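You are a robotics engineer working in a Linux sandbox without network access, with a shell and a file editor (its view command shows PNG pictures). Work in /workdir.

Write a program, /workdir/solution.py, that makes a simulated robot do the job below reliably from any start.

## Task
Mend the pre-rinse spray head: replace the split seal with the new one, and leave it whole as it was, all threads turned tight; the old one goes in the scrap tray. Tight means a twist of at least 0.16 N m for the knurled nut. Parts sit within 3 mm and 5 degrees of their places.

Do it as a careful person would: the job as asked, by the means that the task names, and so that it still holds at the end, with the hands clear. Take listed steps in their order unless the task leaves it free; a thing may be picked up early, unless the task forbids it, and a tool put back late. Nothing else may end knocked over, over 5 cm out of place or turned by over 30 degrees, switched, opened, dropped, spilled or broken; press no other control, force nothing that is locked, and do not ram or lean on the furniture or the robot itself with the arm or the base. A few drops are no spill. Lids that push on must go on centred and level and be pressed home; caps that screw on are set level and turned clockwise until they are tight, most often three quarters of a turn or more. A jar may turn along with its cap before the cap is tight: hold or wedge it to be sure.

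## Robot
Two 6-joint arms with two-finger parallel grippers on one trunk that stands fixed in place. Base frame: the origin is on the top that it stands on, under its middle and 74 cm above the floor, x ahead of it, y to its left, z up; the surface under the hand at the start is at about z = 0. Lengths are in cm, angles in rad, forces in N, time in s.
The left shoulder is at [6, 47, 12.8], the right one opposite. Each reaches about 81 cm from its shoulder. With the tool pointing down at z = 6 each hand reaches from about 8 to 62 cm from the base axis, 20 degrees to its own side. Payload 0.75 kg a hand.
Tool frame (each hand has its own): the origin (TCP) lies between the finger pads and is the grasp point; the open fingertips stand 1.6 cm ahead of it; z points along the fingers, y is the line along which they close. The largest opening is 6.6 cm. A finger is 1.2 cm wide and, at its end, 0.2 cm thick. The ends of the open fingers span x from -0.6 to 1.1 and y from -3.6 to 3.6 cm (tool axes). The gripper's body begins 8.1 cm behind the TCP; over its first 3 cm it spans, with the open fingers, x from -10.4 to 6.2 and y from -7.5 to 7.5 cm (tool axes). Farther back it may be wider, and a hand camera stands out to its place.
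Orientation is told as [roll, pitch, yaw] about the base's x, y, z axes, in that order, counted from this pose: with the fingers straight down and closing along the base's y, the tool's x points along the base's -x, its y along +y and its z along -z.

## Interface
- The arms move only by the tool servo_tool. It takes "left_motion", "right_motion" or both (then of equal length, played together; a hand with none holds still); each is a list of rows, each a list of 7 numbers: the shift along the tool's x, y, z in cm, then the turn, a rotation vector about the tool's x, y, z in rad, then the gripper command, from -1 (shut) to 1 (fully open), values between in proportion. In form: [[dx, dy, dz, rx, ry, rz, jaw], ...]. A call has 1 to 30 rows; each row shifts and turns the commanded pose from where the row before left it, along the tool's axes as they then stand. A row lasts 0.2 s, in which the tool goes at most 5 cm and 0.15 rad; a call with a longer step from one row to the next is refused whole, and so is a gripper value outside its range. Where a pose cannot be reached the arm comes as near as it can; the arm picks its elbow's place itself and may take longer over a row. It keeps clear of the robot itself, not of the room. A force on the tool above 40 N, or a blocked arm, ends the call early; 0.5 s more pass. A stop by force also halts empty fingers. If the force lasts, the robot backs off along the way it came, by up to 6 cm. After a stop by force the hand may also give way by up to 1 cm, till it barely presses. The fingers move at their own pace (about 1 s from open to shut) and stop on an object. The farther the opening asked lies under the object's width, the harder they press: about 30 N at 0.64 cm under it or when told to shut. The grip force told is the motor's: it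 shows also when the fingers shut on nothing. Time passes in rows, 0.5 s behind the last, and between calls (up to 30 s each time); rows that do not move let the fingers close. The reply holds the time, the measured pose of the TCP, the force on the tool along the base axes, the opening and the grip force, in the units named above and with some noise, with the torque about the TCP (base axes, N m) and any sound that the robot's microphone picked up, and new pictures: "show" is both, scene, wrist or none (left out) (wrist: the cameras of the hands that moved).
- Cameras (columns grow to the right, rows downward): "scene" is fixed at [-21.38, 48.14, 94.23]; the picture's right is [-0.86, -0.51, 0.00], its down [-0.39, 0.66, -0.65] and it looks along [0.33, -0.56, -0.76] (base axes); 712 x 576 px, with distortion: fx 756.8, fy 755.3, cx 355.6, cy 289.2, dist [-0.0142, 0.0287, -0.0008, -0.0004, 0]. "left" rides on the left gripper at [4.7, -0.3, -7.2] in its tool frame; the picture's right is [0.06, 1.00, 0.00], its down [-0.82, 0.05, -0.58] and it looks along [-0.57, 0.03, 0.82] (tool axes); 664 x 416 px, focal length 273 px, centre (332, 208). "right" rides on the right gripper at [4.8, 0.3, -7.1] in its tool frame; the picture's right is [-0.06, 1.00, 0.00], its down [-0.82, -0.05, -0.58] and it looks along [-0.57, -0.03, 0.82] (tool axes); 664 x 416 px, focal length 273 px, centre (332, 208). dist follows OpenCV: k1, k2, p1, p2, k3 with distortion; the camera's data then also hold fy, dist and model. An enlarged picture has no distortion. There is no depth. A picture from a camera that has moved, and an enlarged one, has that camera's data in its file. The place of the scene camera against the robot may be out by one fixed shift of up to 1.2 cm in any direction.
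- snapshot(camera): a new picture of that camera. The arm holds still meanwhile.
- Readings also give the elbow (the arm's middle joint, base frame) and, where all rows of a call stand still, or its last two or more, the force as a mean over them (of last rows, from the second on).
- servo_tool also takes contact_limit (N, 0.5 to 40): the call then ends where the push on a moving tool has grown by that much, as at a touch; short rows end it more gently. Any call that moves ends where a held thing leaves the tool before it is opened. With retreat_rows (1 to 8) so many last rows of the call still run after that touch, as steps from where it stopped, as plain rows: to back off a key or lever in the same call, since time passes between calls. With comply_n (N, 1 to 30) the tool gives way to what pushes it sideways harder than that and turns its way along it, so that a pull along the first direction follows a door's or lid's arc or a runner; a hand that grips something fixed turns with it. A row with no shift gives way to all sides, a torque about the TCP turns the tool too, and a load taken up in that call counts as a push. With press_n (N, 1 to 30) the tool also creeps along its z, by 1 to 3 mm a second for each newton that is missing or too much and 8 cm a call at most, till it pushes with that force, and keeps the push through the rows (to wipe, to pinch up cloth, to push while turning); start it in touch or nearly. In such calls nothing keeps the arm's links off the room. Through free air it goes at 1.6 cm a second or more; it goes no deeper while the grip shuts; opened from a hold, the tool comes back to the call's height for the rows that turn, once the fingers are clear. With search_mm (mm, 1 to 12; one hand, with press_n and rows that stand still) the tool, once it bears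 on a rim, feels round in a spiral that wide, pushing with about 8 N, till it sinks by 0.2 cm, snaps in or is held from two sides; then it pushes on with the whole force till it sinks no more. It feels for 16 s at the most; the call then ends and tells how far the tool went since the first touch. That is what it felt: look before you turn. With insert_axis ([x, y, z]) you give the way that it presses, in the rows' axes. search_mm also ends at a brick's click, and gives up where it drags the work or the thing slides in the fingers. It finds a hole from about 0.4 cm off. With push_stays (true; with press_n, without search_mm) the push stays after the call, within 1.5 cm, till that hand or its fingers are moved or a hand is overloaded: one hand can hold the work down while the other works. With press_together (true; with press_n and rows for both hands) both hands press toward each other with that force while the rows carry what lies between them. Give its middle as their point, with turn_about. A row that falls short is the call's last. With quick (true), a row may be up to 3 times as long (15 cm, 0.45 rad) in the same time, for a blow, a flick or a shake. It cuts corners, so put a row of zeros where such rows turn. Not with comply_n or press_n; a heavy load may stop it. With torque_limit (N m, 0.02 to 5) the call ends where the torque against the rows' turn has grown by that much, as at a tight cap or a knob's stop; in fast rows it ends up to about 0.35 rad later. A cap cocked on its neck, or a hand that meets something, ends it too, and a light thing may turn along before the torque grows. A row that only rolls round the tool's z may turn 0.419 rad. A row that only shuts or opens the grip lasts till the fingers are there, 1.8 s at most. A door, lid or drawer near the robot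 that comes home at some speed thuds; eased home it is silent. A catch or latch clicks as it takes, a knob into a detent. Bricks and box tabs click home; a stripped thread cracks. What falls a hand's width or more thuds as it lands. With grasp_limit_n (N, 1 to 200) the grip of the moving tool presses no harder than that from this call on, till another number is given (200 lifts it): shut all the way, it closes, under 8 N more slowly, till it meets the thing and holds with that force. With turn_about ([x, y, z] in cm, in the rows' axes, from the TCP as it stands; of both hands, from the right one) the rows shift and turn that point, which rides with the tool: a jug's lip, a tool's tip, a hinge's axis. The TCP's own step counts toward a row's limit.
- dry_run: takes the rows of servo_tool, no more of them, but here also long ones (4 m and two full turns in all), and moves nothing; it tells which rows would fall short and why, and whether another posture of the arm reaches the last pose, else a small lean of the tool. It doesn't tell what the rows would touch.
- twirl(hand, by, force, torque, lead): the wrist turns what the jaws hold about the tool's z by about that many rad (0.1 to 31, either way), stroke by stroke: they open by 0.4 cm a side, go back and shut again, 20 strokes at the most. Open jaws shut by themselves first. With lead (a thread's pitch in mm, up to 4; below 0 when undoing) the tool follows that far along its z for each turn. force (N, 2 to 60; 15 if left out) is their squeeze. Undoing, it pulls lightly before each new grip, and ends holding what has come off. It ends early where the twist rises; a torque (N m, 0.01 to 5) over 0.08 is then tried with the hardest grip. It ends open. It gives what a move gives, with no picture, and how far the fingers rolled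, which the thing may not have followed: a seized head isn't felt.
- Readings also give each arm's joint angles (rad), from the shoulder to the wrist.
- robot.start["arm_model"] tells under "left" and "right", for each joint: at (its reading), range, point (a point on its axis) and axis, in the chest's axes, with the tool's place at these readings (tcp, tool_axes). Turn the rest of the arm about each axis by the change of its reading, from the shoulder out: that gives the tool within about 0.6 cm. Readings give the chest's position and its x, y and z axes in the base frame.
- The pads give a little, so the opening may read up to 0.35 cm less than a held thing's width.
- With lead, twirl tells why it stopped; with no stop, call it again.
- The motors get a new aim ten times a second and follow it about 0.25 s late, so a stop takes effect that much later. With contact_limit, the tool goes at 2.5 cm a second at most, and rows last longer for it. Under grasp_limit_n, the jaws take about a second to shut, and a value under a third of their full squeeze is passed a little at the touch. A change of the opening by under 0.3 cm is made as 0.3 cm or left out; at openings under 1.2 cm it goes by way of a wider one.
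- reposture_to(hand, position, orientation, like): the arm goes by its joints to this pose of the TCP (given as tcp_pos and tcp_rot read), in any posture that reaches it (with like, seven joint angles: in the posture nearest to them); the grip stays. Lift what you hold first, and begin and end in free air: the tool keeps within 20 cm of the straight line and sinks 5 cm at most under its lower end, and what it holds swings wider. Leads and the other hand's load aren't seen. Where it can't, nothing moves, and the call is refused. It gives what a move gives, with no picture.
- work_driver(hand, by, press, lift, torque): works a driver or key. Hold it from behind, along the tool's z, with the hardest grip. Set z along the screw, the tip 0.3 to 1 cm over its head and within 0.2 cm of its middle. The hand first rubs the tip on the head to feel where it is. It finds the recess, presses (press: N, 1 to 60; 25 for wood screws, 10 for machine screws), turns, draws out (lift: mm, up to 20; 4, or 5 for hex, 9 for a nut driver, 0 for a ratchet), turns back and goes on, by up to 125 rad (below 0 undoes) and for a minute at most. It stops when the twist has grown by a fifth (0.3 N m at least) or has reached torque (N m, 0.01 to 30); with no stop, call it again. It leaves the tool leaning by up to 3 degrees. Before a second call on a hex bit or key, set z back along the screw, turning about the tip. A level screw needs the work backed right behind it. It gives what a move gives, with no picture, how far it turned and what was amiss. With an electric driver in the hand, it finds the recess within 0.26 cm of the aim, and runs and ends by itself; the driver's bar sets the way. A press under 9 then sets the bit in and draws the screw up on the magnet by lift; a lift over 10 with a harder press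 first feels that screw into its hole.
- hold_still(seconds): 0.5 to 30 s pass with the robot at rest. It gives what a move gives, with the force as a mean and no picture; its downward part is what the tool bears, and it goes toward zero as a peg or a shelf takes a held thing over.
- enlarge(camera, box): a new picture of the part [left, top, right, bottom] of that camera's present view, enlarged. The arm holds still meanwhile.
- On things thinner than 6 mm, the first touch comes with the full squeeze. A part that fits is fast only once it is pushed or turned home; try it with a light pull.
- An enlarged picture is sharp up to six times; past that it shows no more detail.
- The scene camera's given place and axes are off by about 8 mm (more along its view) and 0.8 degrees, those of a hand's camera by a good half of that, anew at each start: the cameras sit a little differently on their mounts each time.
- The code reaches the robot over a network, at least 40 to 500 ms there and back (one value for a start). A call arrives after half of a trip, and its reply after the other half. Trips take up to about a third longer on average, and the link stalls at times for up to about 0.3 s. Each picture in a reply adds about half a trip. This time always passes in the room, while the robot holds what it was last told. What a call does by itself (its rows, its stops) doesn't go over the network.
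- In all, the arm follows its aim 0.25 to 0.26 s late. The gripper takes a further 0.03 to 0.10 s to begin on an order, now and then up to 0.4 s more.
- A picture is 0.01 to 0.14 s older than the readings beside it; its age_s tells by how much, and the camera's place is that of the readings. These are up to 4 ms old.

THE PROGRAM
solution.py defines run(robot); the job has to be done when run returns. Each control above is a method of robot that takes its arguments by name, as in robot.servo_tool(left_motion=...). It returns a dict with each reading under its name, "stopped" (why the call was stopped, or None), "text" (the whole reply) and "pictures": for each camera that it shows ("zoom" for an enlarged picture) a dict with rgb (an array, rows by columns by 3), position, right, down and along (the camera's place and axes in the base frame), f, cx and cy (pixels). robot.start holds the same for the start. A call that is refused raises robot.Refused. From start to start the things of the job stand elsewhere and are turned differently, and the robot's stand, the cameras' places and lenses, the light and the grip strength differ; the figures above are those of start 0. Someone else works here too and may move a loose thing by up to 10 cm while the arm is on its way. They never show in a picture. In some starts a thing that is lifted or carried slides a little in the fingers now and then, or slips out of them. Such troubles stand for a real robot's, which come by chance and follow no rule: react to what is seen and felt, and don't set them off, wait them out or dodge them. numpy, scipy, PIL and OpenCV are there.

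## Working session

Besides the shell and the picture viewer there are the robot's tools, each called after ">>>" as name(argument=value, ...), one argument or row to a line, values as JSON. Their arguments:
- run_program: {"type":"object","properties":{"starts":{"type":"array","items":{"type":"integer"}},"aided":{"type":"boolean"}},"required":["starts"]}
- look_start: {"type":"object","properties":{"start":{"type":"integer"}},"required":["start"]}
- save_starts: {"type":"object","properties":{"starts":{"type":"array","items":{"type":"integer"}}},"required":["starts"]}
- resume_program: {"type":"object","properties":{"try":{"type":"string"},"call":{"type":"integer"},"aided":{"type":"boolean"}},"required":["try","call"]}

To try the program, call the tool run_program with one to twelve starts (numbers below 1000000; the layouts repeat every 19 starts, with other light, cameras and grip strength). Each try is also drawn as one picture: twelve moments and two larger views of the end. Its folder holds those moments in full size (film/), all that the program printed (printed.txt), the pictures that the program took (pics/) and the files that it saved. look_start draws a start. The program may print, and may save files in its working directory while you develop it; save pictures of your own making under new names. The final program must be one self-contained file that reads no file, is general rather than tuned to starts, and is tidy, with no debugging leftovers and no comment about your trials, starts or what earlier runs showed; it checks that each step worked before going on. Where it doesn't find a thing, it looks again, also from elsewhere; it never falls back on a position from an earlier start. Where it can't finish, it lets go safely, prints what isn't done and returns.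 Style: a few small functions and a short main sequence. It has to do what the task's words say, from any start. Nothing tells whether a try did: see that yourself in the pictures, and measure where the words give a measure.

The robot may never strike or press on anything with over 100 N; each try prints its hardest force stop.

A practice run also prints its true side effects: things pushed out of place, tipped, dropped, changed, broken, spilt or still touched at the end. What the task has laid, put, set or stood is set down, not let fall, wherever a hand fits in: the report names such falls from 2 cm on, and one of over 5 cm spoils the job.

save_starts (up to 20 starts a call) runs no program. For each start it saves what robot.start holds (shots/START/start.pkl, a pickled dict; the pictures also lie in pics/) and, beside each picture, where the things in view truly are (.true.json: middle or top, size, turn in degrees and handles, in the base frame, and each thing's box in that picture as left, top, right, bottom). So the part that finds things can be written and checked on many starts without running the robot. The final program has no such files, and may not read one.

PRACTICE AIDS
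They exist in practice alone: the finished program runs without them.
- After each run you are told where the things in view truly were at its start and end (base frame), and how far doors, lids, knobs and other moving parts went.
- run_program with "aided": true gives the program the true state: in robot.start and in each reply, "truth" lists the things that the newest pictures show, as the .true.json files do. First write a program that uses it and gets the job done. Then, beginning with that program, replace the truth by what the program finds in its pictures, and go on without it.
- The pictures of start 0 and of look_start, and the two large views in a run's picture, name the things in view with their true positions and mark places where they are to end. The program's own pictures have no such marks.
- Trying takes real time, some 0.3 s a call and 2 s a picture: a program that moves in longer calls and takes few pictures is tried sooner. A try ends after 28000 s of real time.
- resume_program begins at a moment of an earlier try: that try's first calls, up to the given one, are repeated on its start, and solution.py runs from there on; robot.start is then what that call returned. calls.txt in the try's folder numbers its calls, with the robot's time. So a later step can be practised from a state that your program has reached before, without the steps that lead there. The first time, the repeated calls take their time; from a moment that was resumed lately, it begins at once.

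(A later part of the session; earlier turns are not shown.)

```bash
cd /workdir; cat src/d_bench.py; cat dev/mk; cat src/z_debug.py
```

```text
# ---------------------------------------------------------------- the work
class Bench:
    def __init__(self, robot):
        self.robot, self.head, self.tray = robot, Head(), Tray()
        self.sounds = []    # the bumper ring pops as it comes off and snaps as it goes home
        self.arms = [Arm(robot, side, self.sounds) for side in ("left", "right")]
        self.parts = self.nut, self.ring, self.face, self.old, self.new = (
            #    name, colour, radius, bore, height, seat, entry, grip height
            Nut("knurled nut", "brass", 1.27, 0.47, 2.1, 8.9, STUD_TOP, 0.6),
            Bumper("bumper ring", "blue", 2.88, 1.94, 3.36, 6.07, 8.9, 1.45),
            Face("spray face", "dark", 2.33, 0.53, 1.0, 7.9, STUD_TOP, 0.4),
            Seal("split seal", "umber", 1.8, 1.21, 0.9, 7.0, 7.8, 0.4),
            Seal("new seal", "red", 1.8, 1.21, 0.9, 7.0, 7.8, 0.33))
        self.fixed = [(np.eye(4), 0, 0, 4.6, 6), (np.eye(4), 0, 0, 3.5, 99)]
        self.fixed += [(level(arm.shoulder, 0), 0, 0, 11, 99) for arm in self.arms]
        self.overview, self.taken = None, []

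    # ------------------------------------------------------------ finding things
    def survey(self):
        """Find the spray head, the tray and the new seal."""
        for arm in self.arms:
            arm.park()
            if not any(arm.calibrate() or arm.move(shifted(arm.pose, (-3, 0, -2))) for _ in range(3)):
                print(f"The {arm.side} camera's place is taken as given.")
        self.overview = Picture(self.robot.snapshot(camera="scene")["pictures"]["scene"])
        self.search(self.head, lambda view: view.find_head(self.head, self.ring, MIDDLE, 26))
        for arm in sorted(self.arms, key=lambda each: -each.stretch(hover(self.head.pose[:3, 3]))):
            for height in (20, TRAVEL):
                self.over_head(self.use(arm), height)
        for part in (self.nut, self.ring, self.face, self.old):
            part.pose = self.head.pose @ frame(UP * part.seat)
        for thing in (self.tray, self.new):
            self.search(thing, lambda view: self.spot(view, thing, MIDDLE, 34))

    def spot(self, picture, thing, place, half):
        """Find a loose thing near a place, in any way that it can lie. Against other things it may lie tilted."""
        def possible(pose):
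            refuted = sum(apart(pose, miss) < 2 for miss in thing.misses) > 2
            return not refuted and (place[2] > 5 or not crowding(pose[None, :3, 3], solid, 0.4))

        def spread(pose):
            if thing is not self.tray and crowding(level(pose[:3, 3], 0)[None, :3, 3], around, thing.radius):
                return 0.6, 0.25
            return (0.3, 0.015) if pose[2, 2] > 0.9 else (0.05, 0.03)

        loose = [block for part in self.loose(thing) for block in part.blocks()] * (thing is not self.tray)
        solid = self.fixed + self.head.blocks()[1:] + loose
        around = solid + self.head.blocks()[:1] + (self.tray.blocks()[1:] if self.tray.pose is not None else [])
        guesses = picture.guesses(thing, frame(place), half, thing.rests)
        if guesses and thing is self.tray and thing.pose is not None:    # from close by, only part of it shows
            guesses.insert(0, (guesses[0][0], thing.pose))
        return picture.choose(thing, [each for each in guesses if possible(each[1])], spread)

    def search(self, thing, finder):
        """Look for a thing: in the overview if it is new to us, and then through the hands' cameras."""
        def view_from(lookout):
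            arm = self.use(self.nearest(lookout))
            arm.travel(arm.toward(lookout))
            return arm.look()

        last = level(MIDDLE, 0) if thing.pose is None else thing.pose
        lookouts = [hover((x, y), 22, yaw) for x in (16, 27) for y in (-24, -8, 8, 24) for yaw in (-1.2, 0, 1.2)]
        lookouts.sort(key=lambda pose: apart(pose @ frame((-5, 0, 0)), last))
        for lookout in [None] * (thing.pose is None) + lookouts:
            pose = finder(self.overview if lookout is None else view_from(lookout))
            if pose is not None and self.nearest(pose).stretch(hover(pose[:3, 3])) < REACH + 5:
                thing.pose = pose
                return
        if thing.misses:
            thing.misses = []
            raise Retry(f"the {thing.name} may be at a place that was ruled out")
        raise GiveUp(f"the {thing.name} is nowhere to be seen")

    def register(self, arm):
        """Measure the hand's true pose against the vice; gives the picture."""
        picture, head = arm.look(), self.head
        seen, match = picture.fit(head.outline, head.pose, (0.5, 0.5, 0.02, 0.04))
        if match < 0.75:
            guesses = [head.pose] + [pose for _, pose in picture.guesses(head, head.pose, 7)[:2]]
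            fits = [picture.fit(head.outline, guess, (2, 2, 0.06, 0.06), WIDE) for guess in guesses]
            seen, match = max([(seen, match)] + fits, key=lambda each: each[1])
        if match < 0.5:
            raise Retry("the vice isn't plain to see")
        arm.correct(head.pose @ inv(seen))
        picture.pose = arm.pose @ arm.mount
        return picture

    def over_head(self, arm, height=TRAVEL):
        arm.travel(arm.toward(self.head.pose @ hover((PAD, 0), height)))
        return self.register(arm)

    def at_head(self, opening):
        """Bring the nearer hand close over the head."""
        arm = self.use(self.nearest(self.head.pose))
        arm.rise()
        arm.open_to(opening)
        self.over_head(arm)
        self.over_head(arm, 14)
        return arm

    def sight(self, arm, thing, half):
        """Measure a loose thing near its last place; tells if it is there."""
        seen = self.spot(arm.look(), thing, thing.foot() * (1, 1, thing.foot()[2] > 0.4), half)
        if seen is None:
            thing.misses, thing.tries = thing.misses + [thing.pose], thing.tries + [(thing.pose, arm.pose)]
        else:
            thing.pose = seen
        return seen is not None

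    def follow(self, arm, thing):
        """Measure a thing on the bench; if it has gone, search for it."""
        if not self.sight(arm, thing, 13):
            self.search(thing, lambda view: self.spot(view, thing, thing.foot() * (1, 1, 0), 22))
            raise Retry(f"the {thing.name} wasn't where it was last seen")

    def see_fitted(self, picture, part):
        """Measure a part on the head; tells if it is there. The split seal doesn't show there and is felt for."""
        seat = self.head.pose @ frame(UP * (part.seat + part.play / 2))
        seen = seat if part is self.old else picture.find(part, seat, 0.4, 0.3, 0.03)
        if seen is None:
            seen = self.spot(picture, part, self.head.pose[:3, 3] + UP * 9.2, 2.5)
        if seen is not None:
            part.pose = seen
        return seen is not None

    def find(self, arm, part):
        """Go and look at a part where it was last, or where it will have fallen; if it isn't there, search."""
        arm.rise()
        arm.open_to(part.opening)
        if part.pose[2, 3] > 5 and apart(part.pose, self.head.pose) < 9:
            self.over_head(arm)
            if self.see_fitted(self.over_head(arm, 14), part):
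                return
        if part.foot()[2] > 1.5:
            part.pose = level(part.middle(), 0)
        arm.travel(backed(part.grasp(*self.best_grasp(arm, part)), TRAVEL))
        self.follow(arm, part)
        if self.where(part) is self.tray:
            self.follow(arm, self.tray)

    # ------------------------------------------------------------ planning
    def nearest(self, pose):
        return min(self.arms, key=lambda arm: norm(pose[:3, 3] - arm.shoulder))

    def use(self, arm):
        """Clear the bench for one arm."""
        for other in self.arms:
            if other is not arm and apart(other.pose, other.rest) > 3:
                other.park()
        return arm

    def best_arm(self, part, goal):
        """The arm that reaches the part, and if can be its goal too, with the least stretch."""
        def cost(arm):
            here, there = (arm.stretch(hover(thing.pose[:3, 3])) for thing in (part, goal or part))
            return max(here - REACH, 0), max(here, there)
        return min(self.arms, key=cost)

    def loose(self, without):
        return [part for part in self.parts if part is not without and part.pose is not None and part.pose[2, 3] < 5]

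    def blocks(self, without):
        things = [self.head, self.tray] + self.loose(without)
        return self.fixed + [block for thing in things for block in thing.blocks()]

    def fitted(self, part):
        return apart(part.pose, self.head.pose) < 1 and part.pose[2, 3] > 5 and tilt_of(part.pose) < 0.5

    def where(self, part):
        """The head or the tray if the part is in its place there, None if it lies on the bench, else the part."""
        x, y, _ = np.abs(apply(inv(self.tray.pose), part.middle()))
        if part.pose[2, 3] < 5:
            return self.tray if x < 6 and y < 4.5 else None
        miss = gap(self.head.pose @ frame(UP * part.seat), part.pose)
        seated = norm(miss[:2]) < 0.27 and miss[2] < 0.3 + part.play and tilt_of(part.pose) < 0.08
        return self.head if seated else part

    def best_grasp(self, arm, part):
        """The yaw and lean that keep the hand and its view clear of other things and do most to right a tumbled part."""
        if self.fitted(part):
            return heading(self.head.pose), 0.0
        yaws = (heading(part.pose) + np.arange(12) * np.pi / 12 + np.pi / 2) % np.pi - np.pi / 2
        choices = [(yaw, lean) for yaw in yaws for lean in np.linspace(-LEAN, LEAN, 9)]
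        poses = [part.grasp(*choice) for choice in choices]
        held, blocks = [inv(pose) @ part.pose for pose in poses], self.blocks(part)
        view = np.vstack([np.linspace((PAD, 0, 0), arm.mount[:3, 3] - UP * back, 16) for back in (0, TRAVEL)])
        lean, across = np.abs([(slant(each), each[1, 2]) for each in held]).T
        cost = sum(weight * crowding(np.array([apply(pose, shape) for pose in poses]), blocks, 1.5)
                   for weight, shape in ((1, hand_points(part.opening)), (0.3, view)))
        cost += 1.2 * lean + 3 * np.maximum(lean - LEAN, 0) + 8 * across + 0.15 * np.abs(choices)[:, 0]
        for place, tool in part.tries:
            cost += [(apart(place, part.pose) < 2) * max(1 - norm(gap(pose, tool)[3:]), 0) for pose in poses]
        cost += [100 * (not (arm.reaches(pose) and arm.reaches(shifted(pose, UP * (TRAVEL - pose[2, 3]))))) for pose in poses]
        return choices[cost.argmin()]

    def free_place(self, arm, arms):
        """A bare place near the head that these arms reach, and a yaw with room for the hand now and at the next grasp."""
        lean, choices = np.clip(slant(arm.held), -LEAN, LEAN), []
        leans = (lean, -lean * (abs(slant(arm.held)) > 1.5 * LEAN))
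        places = square(self.head.pose[:3, 3], 27, 1.5).reshape(-1, 3)
        places = np.array([place for place in places if place[0] > 3 and all(each.reaches(hover(place), 2) for each in arms)])
        way = places - self.head.pose[:3, 3]
        cost = 0.05 * (norm(way, axis=1) + np.abs(places[:, 0] - MIDDLE[0]) + 4 * np.maximum(way[:, 0] - 8, 0))
        cost -= 1.5 * self.overview.bare(places[:, None] + square((3, 0, 0), 6, 2).reshape(-1, 3), MIDDLE).mean(axis=1)
        for yaw in (0, -0.7, 0.7, -1.4, 1.4) if abs(lean) > ASKEW else (0,):
            tools = [hover((0, 0), 1 + TIP, yaw, each) @ frame((-PAD, 0, 0)) for each in leans]
            shape = np.vstack([apply(tool, hand_points(6.6)) for tool in tools] + [arm.load.hull(), UP])
            missed = [sum(not arm.reaches(shifted(tool, place + UP * z)) for tool in tools for z in (0, TRAVEL - 1 - TIP))
                      for place in places]
            total = cost + crowding(places[:, None] + shape, self.blocks(arm.load) + self.taken, 2.5) + 20 * np.array(missed)
            choices.append((total.min(), places[total.argmin()], yaw))
        return min(choices, key=lambda each: each[0])[1:]

    # ------------------------------------------------------------ moving parts
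    def bring(self, part, goal=None):
        """Put a part on the head, in the tray or, with no goal, on the bench, and see that it is there."""
        for _ in range(10):
            arm = self.use(next((arm for arm in self.arms if arm.load), self.best_arm(part, goal)))
            if not arm.load:
                self.find(arm, part)
                if self.where(part) is goal and not (goal is self.tray and part.fallen):
                    return
                if self.best_arm(part, goal) is not arm:
                    continue
                self.pick(arm, part)
            if goal is None or not arm.reaches(hover(goal.pose[:3, 3])):
                self.lay_down(arm, part, self.arms if goal else [arm])
            elif goal is self.tray:
                self.put_in_tray(arm, part)
            elif abs(slant(arm.held)) > ASKEW:
                self.lay_down(arm, part, [arm])
            else:
                self.fit_on(arm, part)
        raise GiveUp(f"the {part.name} won't stay in its place")

    def pick(self, arm, part):
        fitted, choice, part.fallen = self.fitted(part), self.best_grasp(arm, part), False
        part.tries.append((part.pose, part.grasp(*choice)))
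        if self.where(part) is self.head:
            part.pose = self.head.pose @ frame(UP * (part.pose[2, 3] if part.play else part.seat))
        clear = UP * (part.top() + TIP + 0.6 - part.grasp(*choice)[2, 3])
        for above in (clear,) if fitted else (clear + UP * 3, clear):
            arm.travel(shifted(part.grasp(*choice), above))
            arm.settle(shifted(part.grasp(*choice), above), 0.15, 0.3)
            if fitted:
                self.register(arm)
            elif not self.sight(arm, part, 2):
                raise Retry(f"the {part.name} is no longer under the hand")
        grasp = part.grasp(*choice)
        arm.settle(shifted(grasp, clear), height=0.3)
        if arm.creep(grasp, step=0.35):
            arm.move(shifted(arm.pose, UP * 0.2), wrist=False)
        elif arm.pose[2, 3] < grasp[2, 3] - 0.1:
            arm.move(grasp, wrist=False)
        try:
            arm.take(part, fitted)
        except Retry:
            if part is self.old and part.moved:
                part.pose[2, 3] = 0
            raise
        self.lift(arm, part, fitted)

    def lift(self, arm, part, fitted):
        if not fitted:
            arm.move(arm.pose @ frame(-UP * 2.5), pace=1.2)
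            arm.rise()
        elif arm.creep(shifted(arm.pose, UP * (STUD_TOP + 0.8 - part.pose[2, 3])), step=0.6):
            arm.open_to(part.opening)
            if part is self.nut:
                self.unscrew(4)
            raise Retry(f"the {part.name} is stuck on the stud")

    def set_down(self, arm, part, place, yaw=0.0):
        """Lower the part till it rests on a place, and let go."""
        target = arm.laying_at(place, yaw)
        arm.travel(shifted(target, UP * 3))
        arm.settle(shifted(target, UP * 1.2), 0.3, 0.3, 0.03)
        arm.creep(target, beyond=0.15)
        self.release(arm, part)

    def release(self, arm, part):
        """Ease off, so that no fingertip drags as it opens, let go and draw the fingers clear."""
        around = arm.pose
        arm.move(shifted(around, UP * 0.12), wrist=False)
        arm.open_to(part.opening)
        arm.move(shifted(around, UP * (part.top() + TIP + 1 - around[2, 3])), wrist=False, pace=1)

    def lay_down(self, arm, part, arms):
        place, yaw = self.free_place(arm, arms)
        self.taken.append((level(place, 0), 0, 0, 2, 1))    # not to be chosen again, unless all goes well
        arm.travel(hover(place, yaw=yaw))
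        picture, points = arm.look(), square(place, part.radius + 1, 0.5)
        if (picture.bare(points, place) | (picture.read(picture.free, picture.project(points), 0) == 0)).mean() < 0.93:
            raise Retry(f"the place for the {part.name} isn't free")
        self.set_down(arm, part, place, yaw)
        self.taken.pop()

    def put_in_tray(self, arm, part):
        for height in (TRAVEL, TRAVEL, 10):
            arm.travel(hover(self.tray.foot(), height))
            self.follow(arm, self.tray)
        self.set_down(arm, part, self.tray.foot() + UP * self.tray.floor)

    def fit_on(self, arm, part):
        """Line the part up with the stud, lower it to its seat and let go. Where it catches, feel for the way."""
        def at(height):
            return arm.carrying_to(self.head.pose @ frame(UP * height))

        def caught():
            return arm.pose[2, 3] - at(part.seat + part.play)[2, 3] > 0.35

        arm.travel(self.head.pose @ hover((PAD, 0)))
        arm.look()
        if abs(slant(arm.held)) > ASKEW:
            raise Retry(f"the {part.name} sits askew in the fingers")
        for height in sorted({STUD_TOP + 0.8, part.entry + 0.8}, reverse=True):
            arm.settle(at(height), 0.15, 0.3)
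            arm.look()
        arm.settle(at(part.entry + 0.6), 0.05, 0.3)
        arm.creep(at(part.seat + part.play), beyond=0.6)
        for width in (3, 5):
            if caught():
                arm.press(8, search_mm=width)
        if caught():
            arm.move(at(STUD_TOP + 1), wrist=False, pace=0.6)
            raise Retry(f"the {part.name} caught above its seat")
        self.release(arm, part)

    def press_ring(self):
        """Press on the bumper ring's rim with the fingertips till it snaps home."""
        ring = self.ring
        self.bring(ring, self.head)
        arm, rim = self.at_head(ring.radius + ring.bore - 0.3), hover((PAD, 0), ring.seat + ring.height + TIP)
        for above in (1.0, 0.5):
            arm.settle(shifted(self.head.pose @ rim, UP * above), 0.06, 0.15)
        for force in (6, 14, 22, 27, 30):
            if not self.snapped():
                arm.press(force)
        arm.send([0, 0, 5, 0, 0, 0], pace=1)
        if not self.snapped():
            raise Retry("the ring didn't snap home")

    def snapped(self):
        return self.sounds[-1:] == ["snap"]

    # ------------------------------------------------------------ the nut
    def take_nut(self, arm, yaw):
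        """Grip the nut's drum with the hand turned to this yaw; tells how far the nut stands above its seat."""
        nut = self.nut
        arm.open_to(nut.opening)
        arm.roll(heading(inv(self.head.pose) @ arm.pose) - yaw + 1e-6, pace=0.4)
        if not self.see_fitted(self.register(arm), nut):
            raise Retry("the nut isn't to be seen on the stud")
        target = self.head.pose @ hover((0, 0), nut.pose[2, 3] + nut.collar + TIP + 0.2, yaw) @ frame((-0.1, 0, 0))
        arm.settle(target, 0.08, 0.2, 0.04, 6)
        arm.shut_on(nut, nut.least)
        return nut.pose[2, 3] - nut.seat

    def unscrew(self, strokes=16):
        """Turn the nut out of its thread; lifting it shows whether that was enough."""
        arm = self.at_head(self.nut.opening)
        for _ in range(strokes):
            self.take_nut(arm, -STROKE / 2)
            arm.roll(-STROKE)
        arm.open_to(self.nut.opening)
        arm.roll(STROKE / 2)

    def tighten(self):
        """Run the nut down in long strokes till it meets the face, then turn it on till it is tight."""
        self.bring(self.nut, self.head)
        arm, friction = self.at_head(self.nut.opening), []
        for _ in range(30):
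            rise = self.take_nut(arm, STROKE / 2)
            if arm.roll(STROKE, torque_limit=0.12) > STROKE - 0.2 or rise > 0.25:
                friction.append(arm.twist())
            elif self.snug(arm, TWIST + np.clip(np.median(friction or [0.1]), 0.03, 0.2)):
                return arm.open_to(self.nut.opening)
        raise GiveUp("the nut doesn't come tight")

    def snug(self, arm, needed):
        """Turn the nut on in small steps; tells if two readings running showed the twist that is needed."""
        self.take_nut(arm, STROKE / 4)
        twists = [0.0]
        while len(twists) < 25 and min(twists[-2:]) < needed:
            arm.roll(0.06)
            twists.append(arm.twist())
        return min(twists[-2:]) >= needed

    # ------------------------------------------------------------ finishing
    def check(self):
        """See that the split seal still lies in the tray and that the head is whole."""
        self.bring(self.old, self.tray)
        picture = self.register(self.at_head(6.6))
        for part in (self.ring, self.nut):
            if not self.see_fitted(picture, part) or part.pose[2, 3] > part.seat + 0.3:
                raise Retry(f"the {part.name} doesn't show in its place")
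        if not self.snapped():
            self.press_ring()

    def clear(self):
        """Lay down whatever is still held and take the hands away."""
        for arm in self.arms:
            for step in ([lambda: arm.load and self.lay_down(arm, arm.load, [arm]), arm.park]):
                with suppress(GiveUp, self.robot.Refused):
                    persist(step)


def persist(step, *things):
    """Take a step, and begin it afresh where it goes amiss."""
    for _ in range(12):
        try:
            return step(*things)
        except Retry as trouble:
            print(f"Again, since {trouble}.")
    raise GiveUp("the same step went amiss again and again")


def run(robot):
    bench = Bench(robot)
    steps = [("find the things", bench.survey), ("undo the nut", bench.unscrew)]
    steps += [(f"take off the {part.name}", bench.bring, part) for part in (bench.nut, bench.ring, bench.face)]
    steps += [("scrap the split seal", bench.bring, bench.old, bench.tray)]
    steps += [(f"fit the {part.name}", bench.bring, part, bench.head) for part in (bench.new, bench.face)]
    steps += [("fit the bumper ring", bench.press_ring), ("fit and tighten the nut", bench.tighten),
              ("check the work", bench.check)]
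    try:
        while steps:
            persist(*steps[0][1:])
            steps.pop(0)
        print("The spray head is mended.")
    except (GiveUp, robot.Refused) as trouble:
        print(f"Stopped, since {trouble}. Not done: {', '.join(step[0] for step in steps)}.")
    bench.clear()
#!/bin/bash
cd /workdir; cat src/a_geometry.py src/b_pictures.py src/c_arm.py src/d_bench.py > solution.py
[ "$1" = final ] || cat src/z_debug.py >> solution.py
[ -n "$1" ] && [ "$1" != final ] && cat "$1" >> solution.py
python3 -c "import ast;ast.parse(open('/workdir/solution.py').read())"; wc -l solution.py


# ======== debug harness (not part of the final program)
np.set_printoptions(precision=2,suppress=True,linewidth=200)
def _deg(v): return np.r_[v[:3],np.degrees(v[3:])].round(2)
_S={'n':0}
def _truth(arm,part):
    for t in arm.reply.get('truth') or []:
        if t['name']==part.name: return t
def _wrap(cls,name,after):
    f=getattr(cls,name)
    def g(self,*a,**k):
        r=f(self,*a,**k);after(self,r,*a,**k);return r
    setattr(cls,name,g)
def _pre(cls,name,before):
    f=getattr(cls,name)
    def g(self,*a,**k):
        before(self,*a,**k);return f(self,*a,**k)
    setattr(cls,name,g)
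def _tr(arm,part):
    t=_truth(arm,part)
    return '' if not t else f" true {t.get('centre')} tilt {t.get('tilt')}"
_fit=Picture.fit
def _fit2(self,*a,**k):
    r=_fit(self,*a,**k);_S['m']=max(r[1],_S['m']) if _S.get('in') else r[1];return r
Picture.fit=_fit2
_pre(Picture,'choose',lambda *a,**k:_S.update({'m':0,'in':1}))
_wrap(Picture,'choose',lambda *a,**k:_S.update({'in':0}))
def _T(): return f"[{_S['n']} {_S['t']:.0f}s]"
_wrap(Arm,'calibrate',lambda s,r:print(' calib',s.side,round(_S['m'],2),s.mount[:3,3]))
_pre(Bench,'register',lambda *a:_S.update(ms=[]))
_wrap(Picture,'fit',lambda s,r,*a,**k:_S.setdefault('ms',[]).append(r[1]) if getattr(a[0],'__self__',None).__class__ is Head else None)
_wrap(Bench,'register',lambda s,r,a:_S.get('quiet') or print('   reg',round(max(_S['ms']),2),'err',_deg(a.slope@a.offsets),'z',a.pose[2,3].round(1)))
_wrap(Bench,'sight',lambda s,r,a,t,h:print('   sight',t.name,r,round(_S['m'],2),t.foot(),'tilt',np.degrees(tilt_of(t.pose)).round(1),np.degrees(heading(t.pose)).round(),'z',a.pose[2,3].round(1),_tr(a,t)))
_wrap(Bench,'see_fitted',lambda s,r,p,t:_S.get('quiet') or print('   fitted',t.name,r,round(_S['m'],2),_deg(gap(s.head.pose@frame(UP*t.seat),t.pose))))
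def _ml(a,r,p):
    print('   held',a.load.name,round(_S['m'],2),a.held[:3,3],np.degrees(a.held[:2,2]),'w',a.width,'bel',apply(a.pose@a.held,UP*a.load.height/2),_tr(a,a.load))
_wrap(Arm,'measure_load',_ml)
_wrap(Arm,'creep',lambda a,r,t,**k:print('   creep',r,_deg(gap(t,a.pose))[:3],'F',a.reply[a.side+'_force']))
_wrap(Arm,'shut_on',lambda a,r,p,l:_S.get('quiet') or print('   shut',a.width,a.reply[a.side+'_grasp_force']))
_wrap(Bench,'survey',lambda s,r:print('survey',_T(),s.head.pose[:2,3],np.degrees(heading(s.head.pose)).round(1),'tray',s.tray.pose[:2,3],'seal',s.new.pose[:2,3]))
_wrap(Bench,'best_grasp',lambda s,r,a,p:np.abs(r).max()>0.1 and print('   grasp',np.round(r,2)))
_wrap(Bench,'free_place',lambda s,r,p,a:print('   place',*r))
for _n in('pick','lay_down','put_in_tray','fit_on','find'):
    _pre(Bench,_n,lambda s,a,p,*x,_n=_n:print(' ',_n,a.side,p.name,_T()))
_pre(Bench,'take_nut',lambda s,*a:_S.update(quiet=1))
def _tn(s,r,a,y):
    _S['quiet']=0;t=_truth(a,s.nut);print(f'({r:.2f}',end=') ')
_wrap(Bench,'take_nut',_tn)
_wrap(Arm,'twist',lambda a,r:(_S.update(tw=r),print(f'{r:.2f}',end=' ')))
_wrap(Arm,'press',lambda a,r,f,**k:print('   press',f,k,a.pose[:3,3],a.reply[a.side+'_force'],a.reply['stopped']))
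_wrap(Bench,'tighten',lambda s,r:print('\n tight',round(_S['tw'],2),_T()))
import builtins as _b, atexit
_log=[]
def print(*a,end='\n'): _log.append(' '.join(map(str,a))+end)
_run=run
def run(robot):
    try: _run(robot)
    finally:
        txt=''.join(_log);open('log.txt','w').write(txt)
        keep=[l[:80] for l in re.sub('(Again|Stopped), s','\n\\1, s',txt).split('\n') if l.startswith(('The ','Again','Stopped'))]
        _b.print('\n'.join([k for i,k in enumerate(keep) if k not in keep[:i]][-6:]))
import pickle as _pk
class _Proxy:
    def __init__(s,r): s._r=r;s.start=r.start;s.Refused=r.Refused
    def __getattr__(s,k):
        f=getattr(s._r,k)
        def g(**a):
            _S['n']+=1;r=f(**a);_S['t']=r.get('clock',0);_S['truth']=r.get('truth')
            for sd in('left','right'):
                if sd+'_motion' in a:
                    m=np.array(a[sd+'_motion']);_H.append(f"     {_T()} {sd} {len(m)} rows {m[:,:6].sum(0)} jaw {m[-1,6]:.2f} -> {r[sd+'_tcp_pos']} F {r[sd+'_force']} w {r[sd+'_grip_width']} {(r['stopped'] or '')[:70]}")
            if r.get('stopped') and not {'torque_limit','search_mm'}&a.keys(): print('\n'.join(['   STOP']+_H[-5:]))
            snd=[r['heard']] if 'heard' in r else [l for l in r['text'].split('\n') if 'heard' in l.lower()]
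            if snd: print('   SOUND',_T(),snd)
            return r
        return g
_states={};_H=[]
def _dump(b,*a):
    _states[_S['n']]=_pk.dumps(dict(poses=[t.pose for t in (b.head,b.tray,*b.parts)],taken=b.taken,
      arms=[{k:(v.name if k=='load' and v else {x:y for x,y in v.items() if x!='pictures'} if k=='reply' else v) for k,v in vars(m).items() if k!='robot'} for m in b.arms]))
    _S['ov']=vars(b.overview)
for _n in('pick','lay_down','put_in_tray','fit_on','find','unscrew','tighten'): _pre(Bench,_n,_dump)
def restore(robot,folder,n):
    st,ov,start=_pk.load(open(f'/workdir/runs/{folder}/states.pkl','rb'));d=_pk.loads(st[n])
    now=robot.start;robot.start=start;b=Bench(robot);robot.start=now;_S['n']=n
    for t,p in zip((b.head,b.tray,*b.parts),d['poses']):t.pose=p
    b.taken=d.get('taken',[]);b.overview=Picture.__new__(Picture);vars(b.overview).update(ov)
    for m,v in zip(b.arms,d['arms']):
        vars(m).update(v);m.sounds=b.sounds;m.load=next((p for p in b.parts if p.name==v['load']),None)
    return b
_run2=run
def run(robot):
    global _run
    robot=_Proxy(robot);_S['t']=0
    if 'trial' in globals():
        try: trial(robot)
        finally: _b.print(''.join(_log))
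        return
    try: _run2(robot)
    finally: _pk.dump((_states,_S.get('ov'),dict(robot.start)),open('states.pkl','wb'))

import zlib as _z
_finds=[];_init=Picture.__init__
def _init2(p,d): _init(p,d);p._raw=list(d['position']);p._truth=_S.get('truth')
Picture.__init__=_init2
_pre(Picture,'guesses',lambda p,thing,around,half,*a,**k:_S.update(args=(around,half,bool(a))))
def _keep(p,r,thing,guesses,spread):
    _finds.append(dict(n=_S['n'],name=thing.name,raw=getattr(p,'_raw',None),pose=p.pose,free=_z.compress(p.free.tobytes()),args=_S['args'],
        spread=[spread(g) for _,g in guesses[:1]],
        squash=getattr(thing,'squash',1),result=r,truth=[t for t in getattr(p,'_truth',None) or [] if t['name']==thing.name]))
_wrap(Picture,'choose',_keep)
_run3=run
def run(robot):
    try: _run3(robot)
    finally: _pk.dump(_finds,open('finds.pkl','wb'))
```

```bash
cd /workdir; grep -n "fit_on.*new seal" -A60 runs/048_start87/log.txt | head -120
```

```text
85:  fit_on right new seal [342 532s]
86-   held new seal 0.98 [0.32 0.   1.75] [ 1.21 -0.08] w 1.72 bel [14.68 -2.49 14.87]  true [12.5, -2.7, 14.8] tilt 2
87-   held new seal 0.96 [ 0.35 -0.    1.7 ] [ 1.01 -0.14] w 1.72 bel [14.61 -2.73 11.89]  true [12.5, -2.9, 11.9] tilt 1
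88-   STOP
89-     [352 546s] right 1 rows [-0.11 -0.39  1.61  0.04  0.   -0.  ] jaw -1.00 -> [12.8, -2.38, 10.18] F [0.2, 2.6, 22.7] w 1.76 
90-     [353 547s] right 1 rows [ 0.04 -0.3  -1.44 -0.03 -0.   -0.  ] jaw -1.00 -> [12.78, -2.28, 9.64] F [1.8, 31.8, 12.2] w 1.56 
91-     [354 548s] right 1 rows [-0.02 -0.24 -1.    0.01 -0.   -0.  ] jaw -1.00 -> [12.78, -2.29, 9.64] F [-0.5, 20.7, -13.9] w 1.56 
92-     [355 549s] right 1 rows [-0.01 -0.42 -0.81  0.02 -0.   -0.  ] jaw -1.00 -> [12.77, -2.28, 9.7] F [-0.6, 26.9, -27.1] w 1.56 
93-     [356 550s] right 1 rows [-0.   -0.6  -0.56 -0.   -0.    0.  ] jaw -1.00 -> [12.79, -2.25, 9.76] F [-1.3, -3.9, -1.9] w 1.56 stopped in row 1 (right hand): the force on the tool passed its limit 
94-Again, since stopped in row 1 (right hand): the force on the tool passed its limit at 50 N (the readings are from after the stop); the commanded pose is now the measured one.
95:  fit_on right new seal [357 552s]
96-   STOP
97-     [353 547s] right 1 rows [ 0.04 -0.3  -1.44 -0.03 -0.   -0.  ] jaw -1.00 -> [12.78, -2.28, 9.64] F [1.8, 31.8, 12.2] w 1.56 
98-     [354 548s] right 1 rows [-0.02 -0.24 -1.    0.01 -0.   -0.  ] jaw -1.00 -> [12.78, -2.29, 9.64] F [-0.5, 20.7, -13.9] w 1.56 
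99-     [355 549s] right 1 rows [-0.01 -0.42 -0.81  0.02 -0.   -0.  ] jaw -1.00 -> [12.77, -2.28, 9.7] F [-0.6, 26.9, -27.1] w 1.56 
100-     [356 550s] right 1 rows [-0.   -0.6  -0.56 -0.   -0.    0.  ] jaw -1.00 -> [12.79, -2.25, 9.76] F [-1.3, -3.9, -1.9] w 1.56 stopped in row 1 (right hand): the force on the tool passed its limit 
101-     [358 554s] right 3 rows [ 0.35 -0.34 -6.41  0.   -0.02 -0.01] jaw -1.00 -> [12.77, -2.25, 9.85] F [0.4, 0.8, 1.8] w 1.6 stopped in row 3 (right hand): the force on the tool passed its limit 
102-Again, since stopped in row 3 (right hand): the force on the tool passed its limit at 46 N (the readings are from after the stop); the commanded pose is now the measured one.
103:  fit_on right new seal [359 555s]
104-   STOP
105-     [354 548s] right 1 rows [-0.02 -0.24 -1.    0.01 -0.   -0.  ] jaw -1.00 -> [12.78, -2.29, 9.64] F [-0.5, 20.7, -13.9] w 1.56 
106-     [355 549s] right 1 rows [-0.01 -0.42 -0.81  0.02 -0.   -0.  ] jaw -1.00 -> [12.77, -2.28, 9.7] F [-0.6, 26.9, -27.1] w 1.56 
107-     [356 550s] right 1 rows [-0.   -0.6  -0.56 -0.   -0.    0.  ] jaw -1.00 -> [12.79, -2.25, 9.76] F [-1.3, -3.9, -1.9] w 1.56 stopped in row 1 (right hand): the force on the tool passed its limit 
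108-     [358 554s] right 3 rows [ 0.35 -0.34 -6.41  0.   -0.02 -0.01] jaw -1.00 -> [12.77, -2.25, 9.85] F [0.4, 0.8, 1.8] w 1.6 stopped in row 3 (right hand): the force on the tool passed its limit 
109-     [360 557s] right 3 rows [ 0.32 -0.44 -6.31 -0.02 -0.01 -0.01] jaw -1.00 -> [12.77, -2.25, 9.89] F [-0.5, -3.2, -2.2] w 1.56 stopped in row 3 (right hand): the force on the tool passed its limit 
110-Again, since stopped in row 3 (right hand): the force on the tool passed its limit at 40 N (the readings are from after the stop); the commanded pose is now the measured one.
111:  fit_on right new seal [361 559s]
112-   STOP
113-     [355 549s] right 1 rows [-0.01 -0.42 -0.81  0.02 -0.   -0.  ] jaw -1.00 -> [12.77, -2.28, 9.7] F [-0.6, 26.9, -27.1] w 1.56 
114-     [356 550s] right 1 rows [-0.   -0.6  -0.56 -0.   -0.    0.  ] jaw -1.00 -> [12.79, -2.25, 9.76] F [-1.3, -3.9, -1.9] w 1.56 stopped in row 1 (right hand): the force on the tool passed its limit 
115-     [358 554s] right 3 rows [ 0.35 -0.34 -6.41  0.   -0.02 -0.01] jaw -1.00 -> [12.77, -2.25, 9.85] F [0.4, 0.8, 1.8] w 1.6 stopped in row 3 (right hand): the force on the tool passed its limit 
116-     [360 557s] right 3 rows [ 0.32 -0.44 -6.31 -0.02 -0.01 -0.01] jaw -1.00 -> [12.77, -2.25, 9.89] F [-0.5, -3.2, -2.2] w 1.56 stopped in row 3 (right hand): the force on the tool passed its limit 
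117-     [362 560s] right 3 rows [ 0.31 -0.45 -6.27 -0.02 -0.01 -0.01] jaw -1.00 -> [12.77, -2.22, 10.01] F [0.8, 7.5, 6.7] w 1.6 stopped in row 3 (right hand): the force on the tool passed its limit 
118-Again, since stopped in row 3 (right hand): the force on the tool passed its limit at 49 N (the readings are from after the stop); the commanded pose is now the measured one.
119:  fit_on right new seal [363 562s]
120-   STOP
121-     [356 550s] right 1 rows [-0.   -0.6  -0.56 -0.   -0.    0.  ] jaw -1.00 -> [12.79, -2.25, 9.76] F [-1.3, -3.9, -1.9] w 1.56 stopped in row 1 (right hand): the force on the tool passed its limit 
122-     [358 554s] right 3 rows [ 0.35 -0.34 -6.41  0.   -0.02 -0.01] jaw -1.00 -> [12.77, -2.25, 9.85] F [0.4, 0.8, 1.8] w 1.6 stopped in row 3 (right hand): the force on the tool passed its limit 
123-     [360 557s] right 3 rows [ 0.32 -0.44 -6.31 -0.02 -0.01 -0.01] jaw -1.00 -> [12.77, -2.25, 9.89] F [-0.5, -3.2, -2.2] w 1.56 stopped in row 3 (right hand): the force on the tool passed its limit 
124-     [362 560s] right 3 rows [ 0.31 -0.45 -6.27 -0.02 -0.01 -0.01] jaw -1.00 -> [12.77, -2.22, 10.01] F [0.8, 7.5, 6.7] w 1.6 stopped in row 3 (right hand): the force on the tool passed its limit 
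125-     [364 564s] right 3 rows [ 0.32 -0.53 -6.14 -0.03 -0.02 -0.01] jaw -1.00 -> [12.77, -2.21, 10.09] F [-1.3, -4.0, -0.5] w 1.6 stopped in row 3 (right hand): the force on the tool passed its limit 
126-Again, since stopped in row 3 (right hand): the force on the tool passed its limit at 47 N (the readings are from after the stop); the commanded pose is now the measured one.
127:  fit_on right new seal [365 566s]
128-   STOP
129-     [358 554s] right 3 rows [ 0.35 -0.34 -6.41  0.   -0.02 -0.01] jaw -1.00 -> [12.77, -2.25, 9.85] F [0.4, 0.8, 1.8] w 1.6 stopped in row 3 (right hand): the force on the tool passed its limit 
130-     [360 557s] right 3 rows [ 0.32 -0.44 -6.31 -0.02 -0.01 -0.01] jaw -1.00 -> [12.77, -2.25, 9.89] F [-0.5, -3.2, -2.2] w 1.56 stopped in row 3 (right hand): the force on the tool passed its limit 
131-     [362 560s] right 3 rows [ 0.31 -0.45 -6.27 -0.02 -0.01 -0.01] jaw -1.00 -> [12.77, -2.22, 10.01] F [0.8, 7.5, 6.7] w 1.6 stopped in row 3 (right hand): the force on the tool passed its limit 
132-     [364 564s] right 3 rows [ 0.32 -0.53 -6.14 -0.03 -0.02 -0.01] jaw -1.00 -> [12.77, -2.21, 10.09] F [-1.3, -4.0, -0.5] w 1.6 stopped in row 3 (right hand): the force on the tool passed its limit 
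133-     [366 567s] right 3 rows [ 0.3  -0.56 -6.06 -0.04 -0.01 -0.01] jaw -1.00 -> [12.76, -2.22, 10.17] F [-1.9, -4.5, -2.5] w 1.6 stopped in row 3 (right hand): the force on the tool passed its limit 
134-Again, since stopped in row 3 (right hand): the force on the tool passed its limit at 45 N (the readings are from after the stop); the commanded pose is now the measured one.
135:  fit_on right new seal [367 569s]
136-   STOP
137-     [360 557s] right 3 rows [ 0.32 -0.44 -6.31 -0.02 -0.01 -0.01] jaw -1.00 -> [12.77, -2.25, 9.89] F [-0.5, -3.2, -2.2] w 1.56 stopped in row 3 (right hand): the force on the tool passed its limit 
138-     [362 560s] right 3 rows [ 0.31 -0.45 -6.27 -0.02 -0.01 -0.01] jaw -1.00 -> [12.77, -2.22, 10.01] F [0.8, 7.5, 6.7] w 1.6 stopped in row 3 (right hand): the force on the tool passed its limit 
139-     [364 564s] right 3 rows [ 0.32 -0.53 -6.14 -0.03 -0.02 -0.01] jaw -1.00 -> [12.77, -2.21, 10.09] F [-1.3, -4.0, -0.5] w 1.6 stopped in row 3 (right hand): the force on the tool passed its limit 
140-     [366 567s] right 3 rows [ 0.3  -0.56 -6.06 -0.04 -0.01 -0.01] jaw -1.00 -> [12.76, -2.22, 10.17] F [-1.9, -4.5, -2.5] w 1.6 stopped in row 3 (right hand): the force on the tool passed its limit 
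141-     [368 570s] right 3 rows [ 0.29 -0.56 -5.98 -0.04 -0.01 -0.01] jaw -1.00 -> [12.76, -2.22, 10.26] F [-1.1, -4.4, -1.4] w 1.6 stopped in row 3 (right hand): the force on the tool passed its limit 
142-Again, since stopped in row 3 (right hand): the force on the tool passed its limit at 44 N (the readings are from after the stop); the commanded pose is now the measured one.
143:  fit_on right new seal [369 572s]
144-   STOP
145-     [362 560s] right 3 rows [ 0.31 -0.45 -6.27 -0.02 -0.01 -0.01] jaw -1.00 -> [12.77, -2.22, 10.01] F [0.8, 7.5, 6.7] w 1.6 stopped in row 3 (right hand): the force on the tool passed its limit 
146-     [364 564s] right 3 rows [ 0.32 -0.53 -6.14 -0.03 -0.02 -0.01] jaw -1.00 -> [12.77, -2.21, 10.09] F [-1.3, -4.0, -0.5] w 1.6 stopped in row 3 (right hand): the force on the tool passed its limit 
147-     [366 567s] right 3 rows [ 0.3  -0.56 -6.06 -0.04 -0.01 -0.01] jaw -1.00 -> [12.76, -2.22, 10.17] F [-1.9, -4.5, -2.5] w 1.6 stopped in row 3 (right hand): the force on the tool passed its limit 
148-     [368 570s] right 3 rows [ 0.29 -0.56 -5.98 -0.04 -0.01 -0.01] jaw -1.00 -> [12.76, -2.22, 10.26] F [-1.1, -4.4, -1.4] w 1.6 stopped in row 3 (right hand): the force on the tool passed its limit 
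149-     [370 574s] right 2 rows [ 0.28 -0.61 -5.88 -0.05 -0.01 -0.01] jaw -1.00 -> [12.76, -2.22, 10.3] F [0.4, 1.1, 3.4] w 1.6 stopped in row 2 (right hand): the force on the tool passed its limit 
150-Again, since stopped in row 2 (right hand): the force on the tool passed its limit at 40 N (the readings are from after the stop); the commanded pose is now the measured one.
151:  fit_on right new seal [371 576s]
152-   STOP
153-     [364 564s] right 3 rows [ 0.32 -0.53 -6.14 -0.03 -0.02 -0.01] jaw -1.00 -> [12.77, -2.21, 10.09] F [-1.3, -4.0, -0.5] w 1.6 stopped in row 3 (right hand): the force on the tool passed its limit 
154-     [366 567s] right 3 rows [ 0.3  -0.56 -6.06 -0.04 -0.01 -0.01] jaw -1.00 -> [12.76, -2.22, 10.17] F [-1.9, -4.5, -2.5] w 1.6 stopped in row 3 (right hand): the force on the tool passed its limit 
155-     [368 570s] right 3 rows [ 0.29 -0.56 -5.98 -0.04 -0.01 -0.01] jaw -1.00 -> [12.76, -2.22, 10.26] F [-1.1, -4.4, -1.4] w 1.6 stopped in row 3 (right hand): the force on the tool passed its limit 
156-     [370 574s] right 2 rows [ 0.28 -0.61 -5.88 -0.05 -0.01 -0.01] jaw -1.00 -> [12.76, -2.22, 10.3] F [0.4, 1.1, 3.4] w 1.6 stopped in row 2 (right hand): the force on the tool passed its limit 
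157-     [372 577s] right 2 rows [ 0.26 -0.61 -5.84 -0.05 -0.01 -0.02] jaw -1.00 -> [12.76, -2.22, 10.41] F [-1.3, -4.3, -1.1] w 1.6 stopped in row 2 (right hand): the force on the tool passed its limit 
158-Again, since stopped in row 2 (right hand): the force on the tool passed its limit at 48 N (the readings are from after the stop); the commanded pose is now the measured one.
159:  fit_on right new seal [373 579s]
160-   STOP
161-     [366 567s] right 3 rows [ 0.3  -0.56 -6.06 -0.04 -0.01 -0.01] jaw -1.00 -> [12.76, -2.22, 10.17] F [-1.9, -4.5, -2.5] w 1.6 stopped in row 3 (right hand): the force on the tool passed its limit 
162-     [368 570s] right 3 rows [ 0.29 -0.56 -5.98 -0.04 -0.01 -0.01] jaw -1.00 -> [12.76, -2.22, 10.26] F [-1.1, -4.4, -1.4] w 1.6 stopped in row 3 (right hand): the force on the tool passed its limit 
163-     [370 574s] right 2 rows [ 0.28 -0.61 -5.88 -0.05 -0.01 -0.01] jaw -1.00 -> [12.76, -2.22, 10.3] F [0.4, 1.1, 3.4] w 1.6 stopped in row 2 (right hand): the force on the tool passed its limit 
164-     [372 577s] right 2 rows [ 0.26 -0.61 -5.84 -0.05 -0.01 -0.02] jaw -1.00 -> [12.76, -2.22, 10.41] F [-1.3, -4.3, -1.1] w 1.6 stopped in row 2 (right hand): the force on the tool passed its limit 
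165-     [374 580s] right 2 rows [ 0.15 -0.62 -5.73 -0.05 -0.01 -0.01] jaw -1.00 -> [12.76, -2.2, 10.49] F [-0.7, -6.1, -1.6] w 1.6 stopped in row 2 (right hand): the force on the tool passed its limit 
166-Again, since stopped in row 2 (right hand): the force on the tool passed its limit at 47 N (the readings are from after the stop); the commanded pose is now the measured one.
167:  fit_on right new seal [375 582s]
168-   STOP
169-     [368 570s] right 3 rows [ 0.29 -0.56 -5.98 -0.04 -0.01 -0.01] jaw -1.00 -> [12.76, -2.22, 10.26] F [-1.1, -4.4, -1.4] w 1.6 stopped in row 3 (right hand): the force on the tool passed its limit 
170-     [370 574s] right 2 rows [ 0.28 -0.61 -5.88 -0.05 -0.01 -0.01] jaw -1.00 -> [12.76, -2.22, 10.3] F [0.4, 1.1, 3.4] w 1.6 stopped in row 2 (right hand): the force on the tool passed its limit 
171-     [372 577s] right 2 rows [ 0.26 -0.61 -5.84 -0.05 -0.01 -0.02] jaw -1.00 -> [12.76, -2.22, 10.41] F [-1.3, -4.3, -1.1] w 1.6 stopped in row 2 (right hand): the force on the tool passed its limit 
172-     [374 580s] right 2 rows [ 0.15 -0.62 -5.73 -0.05 -0.01 -0.01] jaw -1.00 -> [12.76, -2.2, 10.49] F [-0.7, -6.1, -1.6] w 1.6 stopped in row 2 (right hand): the force on the tool passed its limit 
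173-     [376 584s] right 2 rows [ 0.11 -0.65 -5.65 -0.06 -0.   -0.01] jaw -1.00 -> [12.75, -2.21, 11.16] F [0.9, 6.6, 12.4] w 1.64 stopped in row 2 (right hand): the force on the tool passed its limit 
174-Again, since stopped in row 2 (right hand): the force on the tool passed its limit at 51 N (the readings are from after the stop); the commanded pose is now the measured one.
175:  fit_on right new seal [377 586s]
176-   STOP
177-     [370 574s] right 2 rows [ 0.28 -0.61 -5.88 -0.05 -0.01 -0.01] jaw -1.00 -> [12.76, -2.22, 10.3] F [0.4, 1.1, 3.4] w 1.6 stopped in row 2 (right hand): the force on the tool passed its limit 
178-     [372 577s] right 2 rows [ 0.26 -0.61 -5.84 -0.05 -0.01 -0.02] jaw -1.00 -> [12.76, -2.22, 10.41] F [-1.3, -4.3, -1.1] w 1.6 stopped in row 2 (right hand): the force on the tool passed its limit 
179-     [374 580s] right 2 rows [ 0.15 -0.62 -5.73 -0.05 -0.01 -0.01] jaw -1.00 -> [12.76, -2.2, 10.49] F [-0.7, -6.1, -1.6] w 1.6 stopped in row 2 (right hand): the force on the tool passed its limit 
180-     [376 584s] right 2 rows [ 0.11 -0.65 -5.65 -0.06 -0.   -0.01] jaw -1.00 -> [12.75, -2.21, 11.16] F [0.9, 6.6, 12.4] w 1.64 stopped in row 2 (right hand): the force on the tool passed its limit 
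181-     [378 587s] right 2 rows [ 0.09 -0.62 -4.98 -0.06 -0.01 -0.01] jaw -1.00 -> [12.75, -2.24, 11.18] F [-0.6, -7.1, -3.1] w 1.6 stopped in row 2 (right hand): the force on the tool passed its limit 
182-Again, since stopped in row 2 (right hand): the force on the tool passed its limit at 40 N (the readings are from after the stop); the commanded pose is now the measured one.
183-Stopped, since the same step went amiss again and again. Not done: fit the new seal, fit the spray face, fit the bumper ring, fit and tighten the nut, check the work.
184-  lay_down right new seal [379 589s]
185-   place [ 23.7 -11.8   0. ] 0
186-Again, since the new seal slipped out of the fingers.
```

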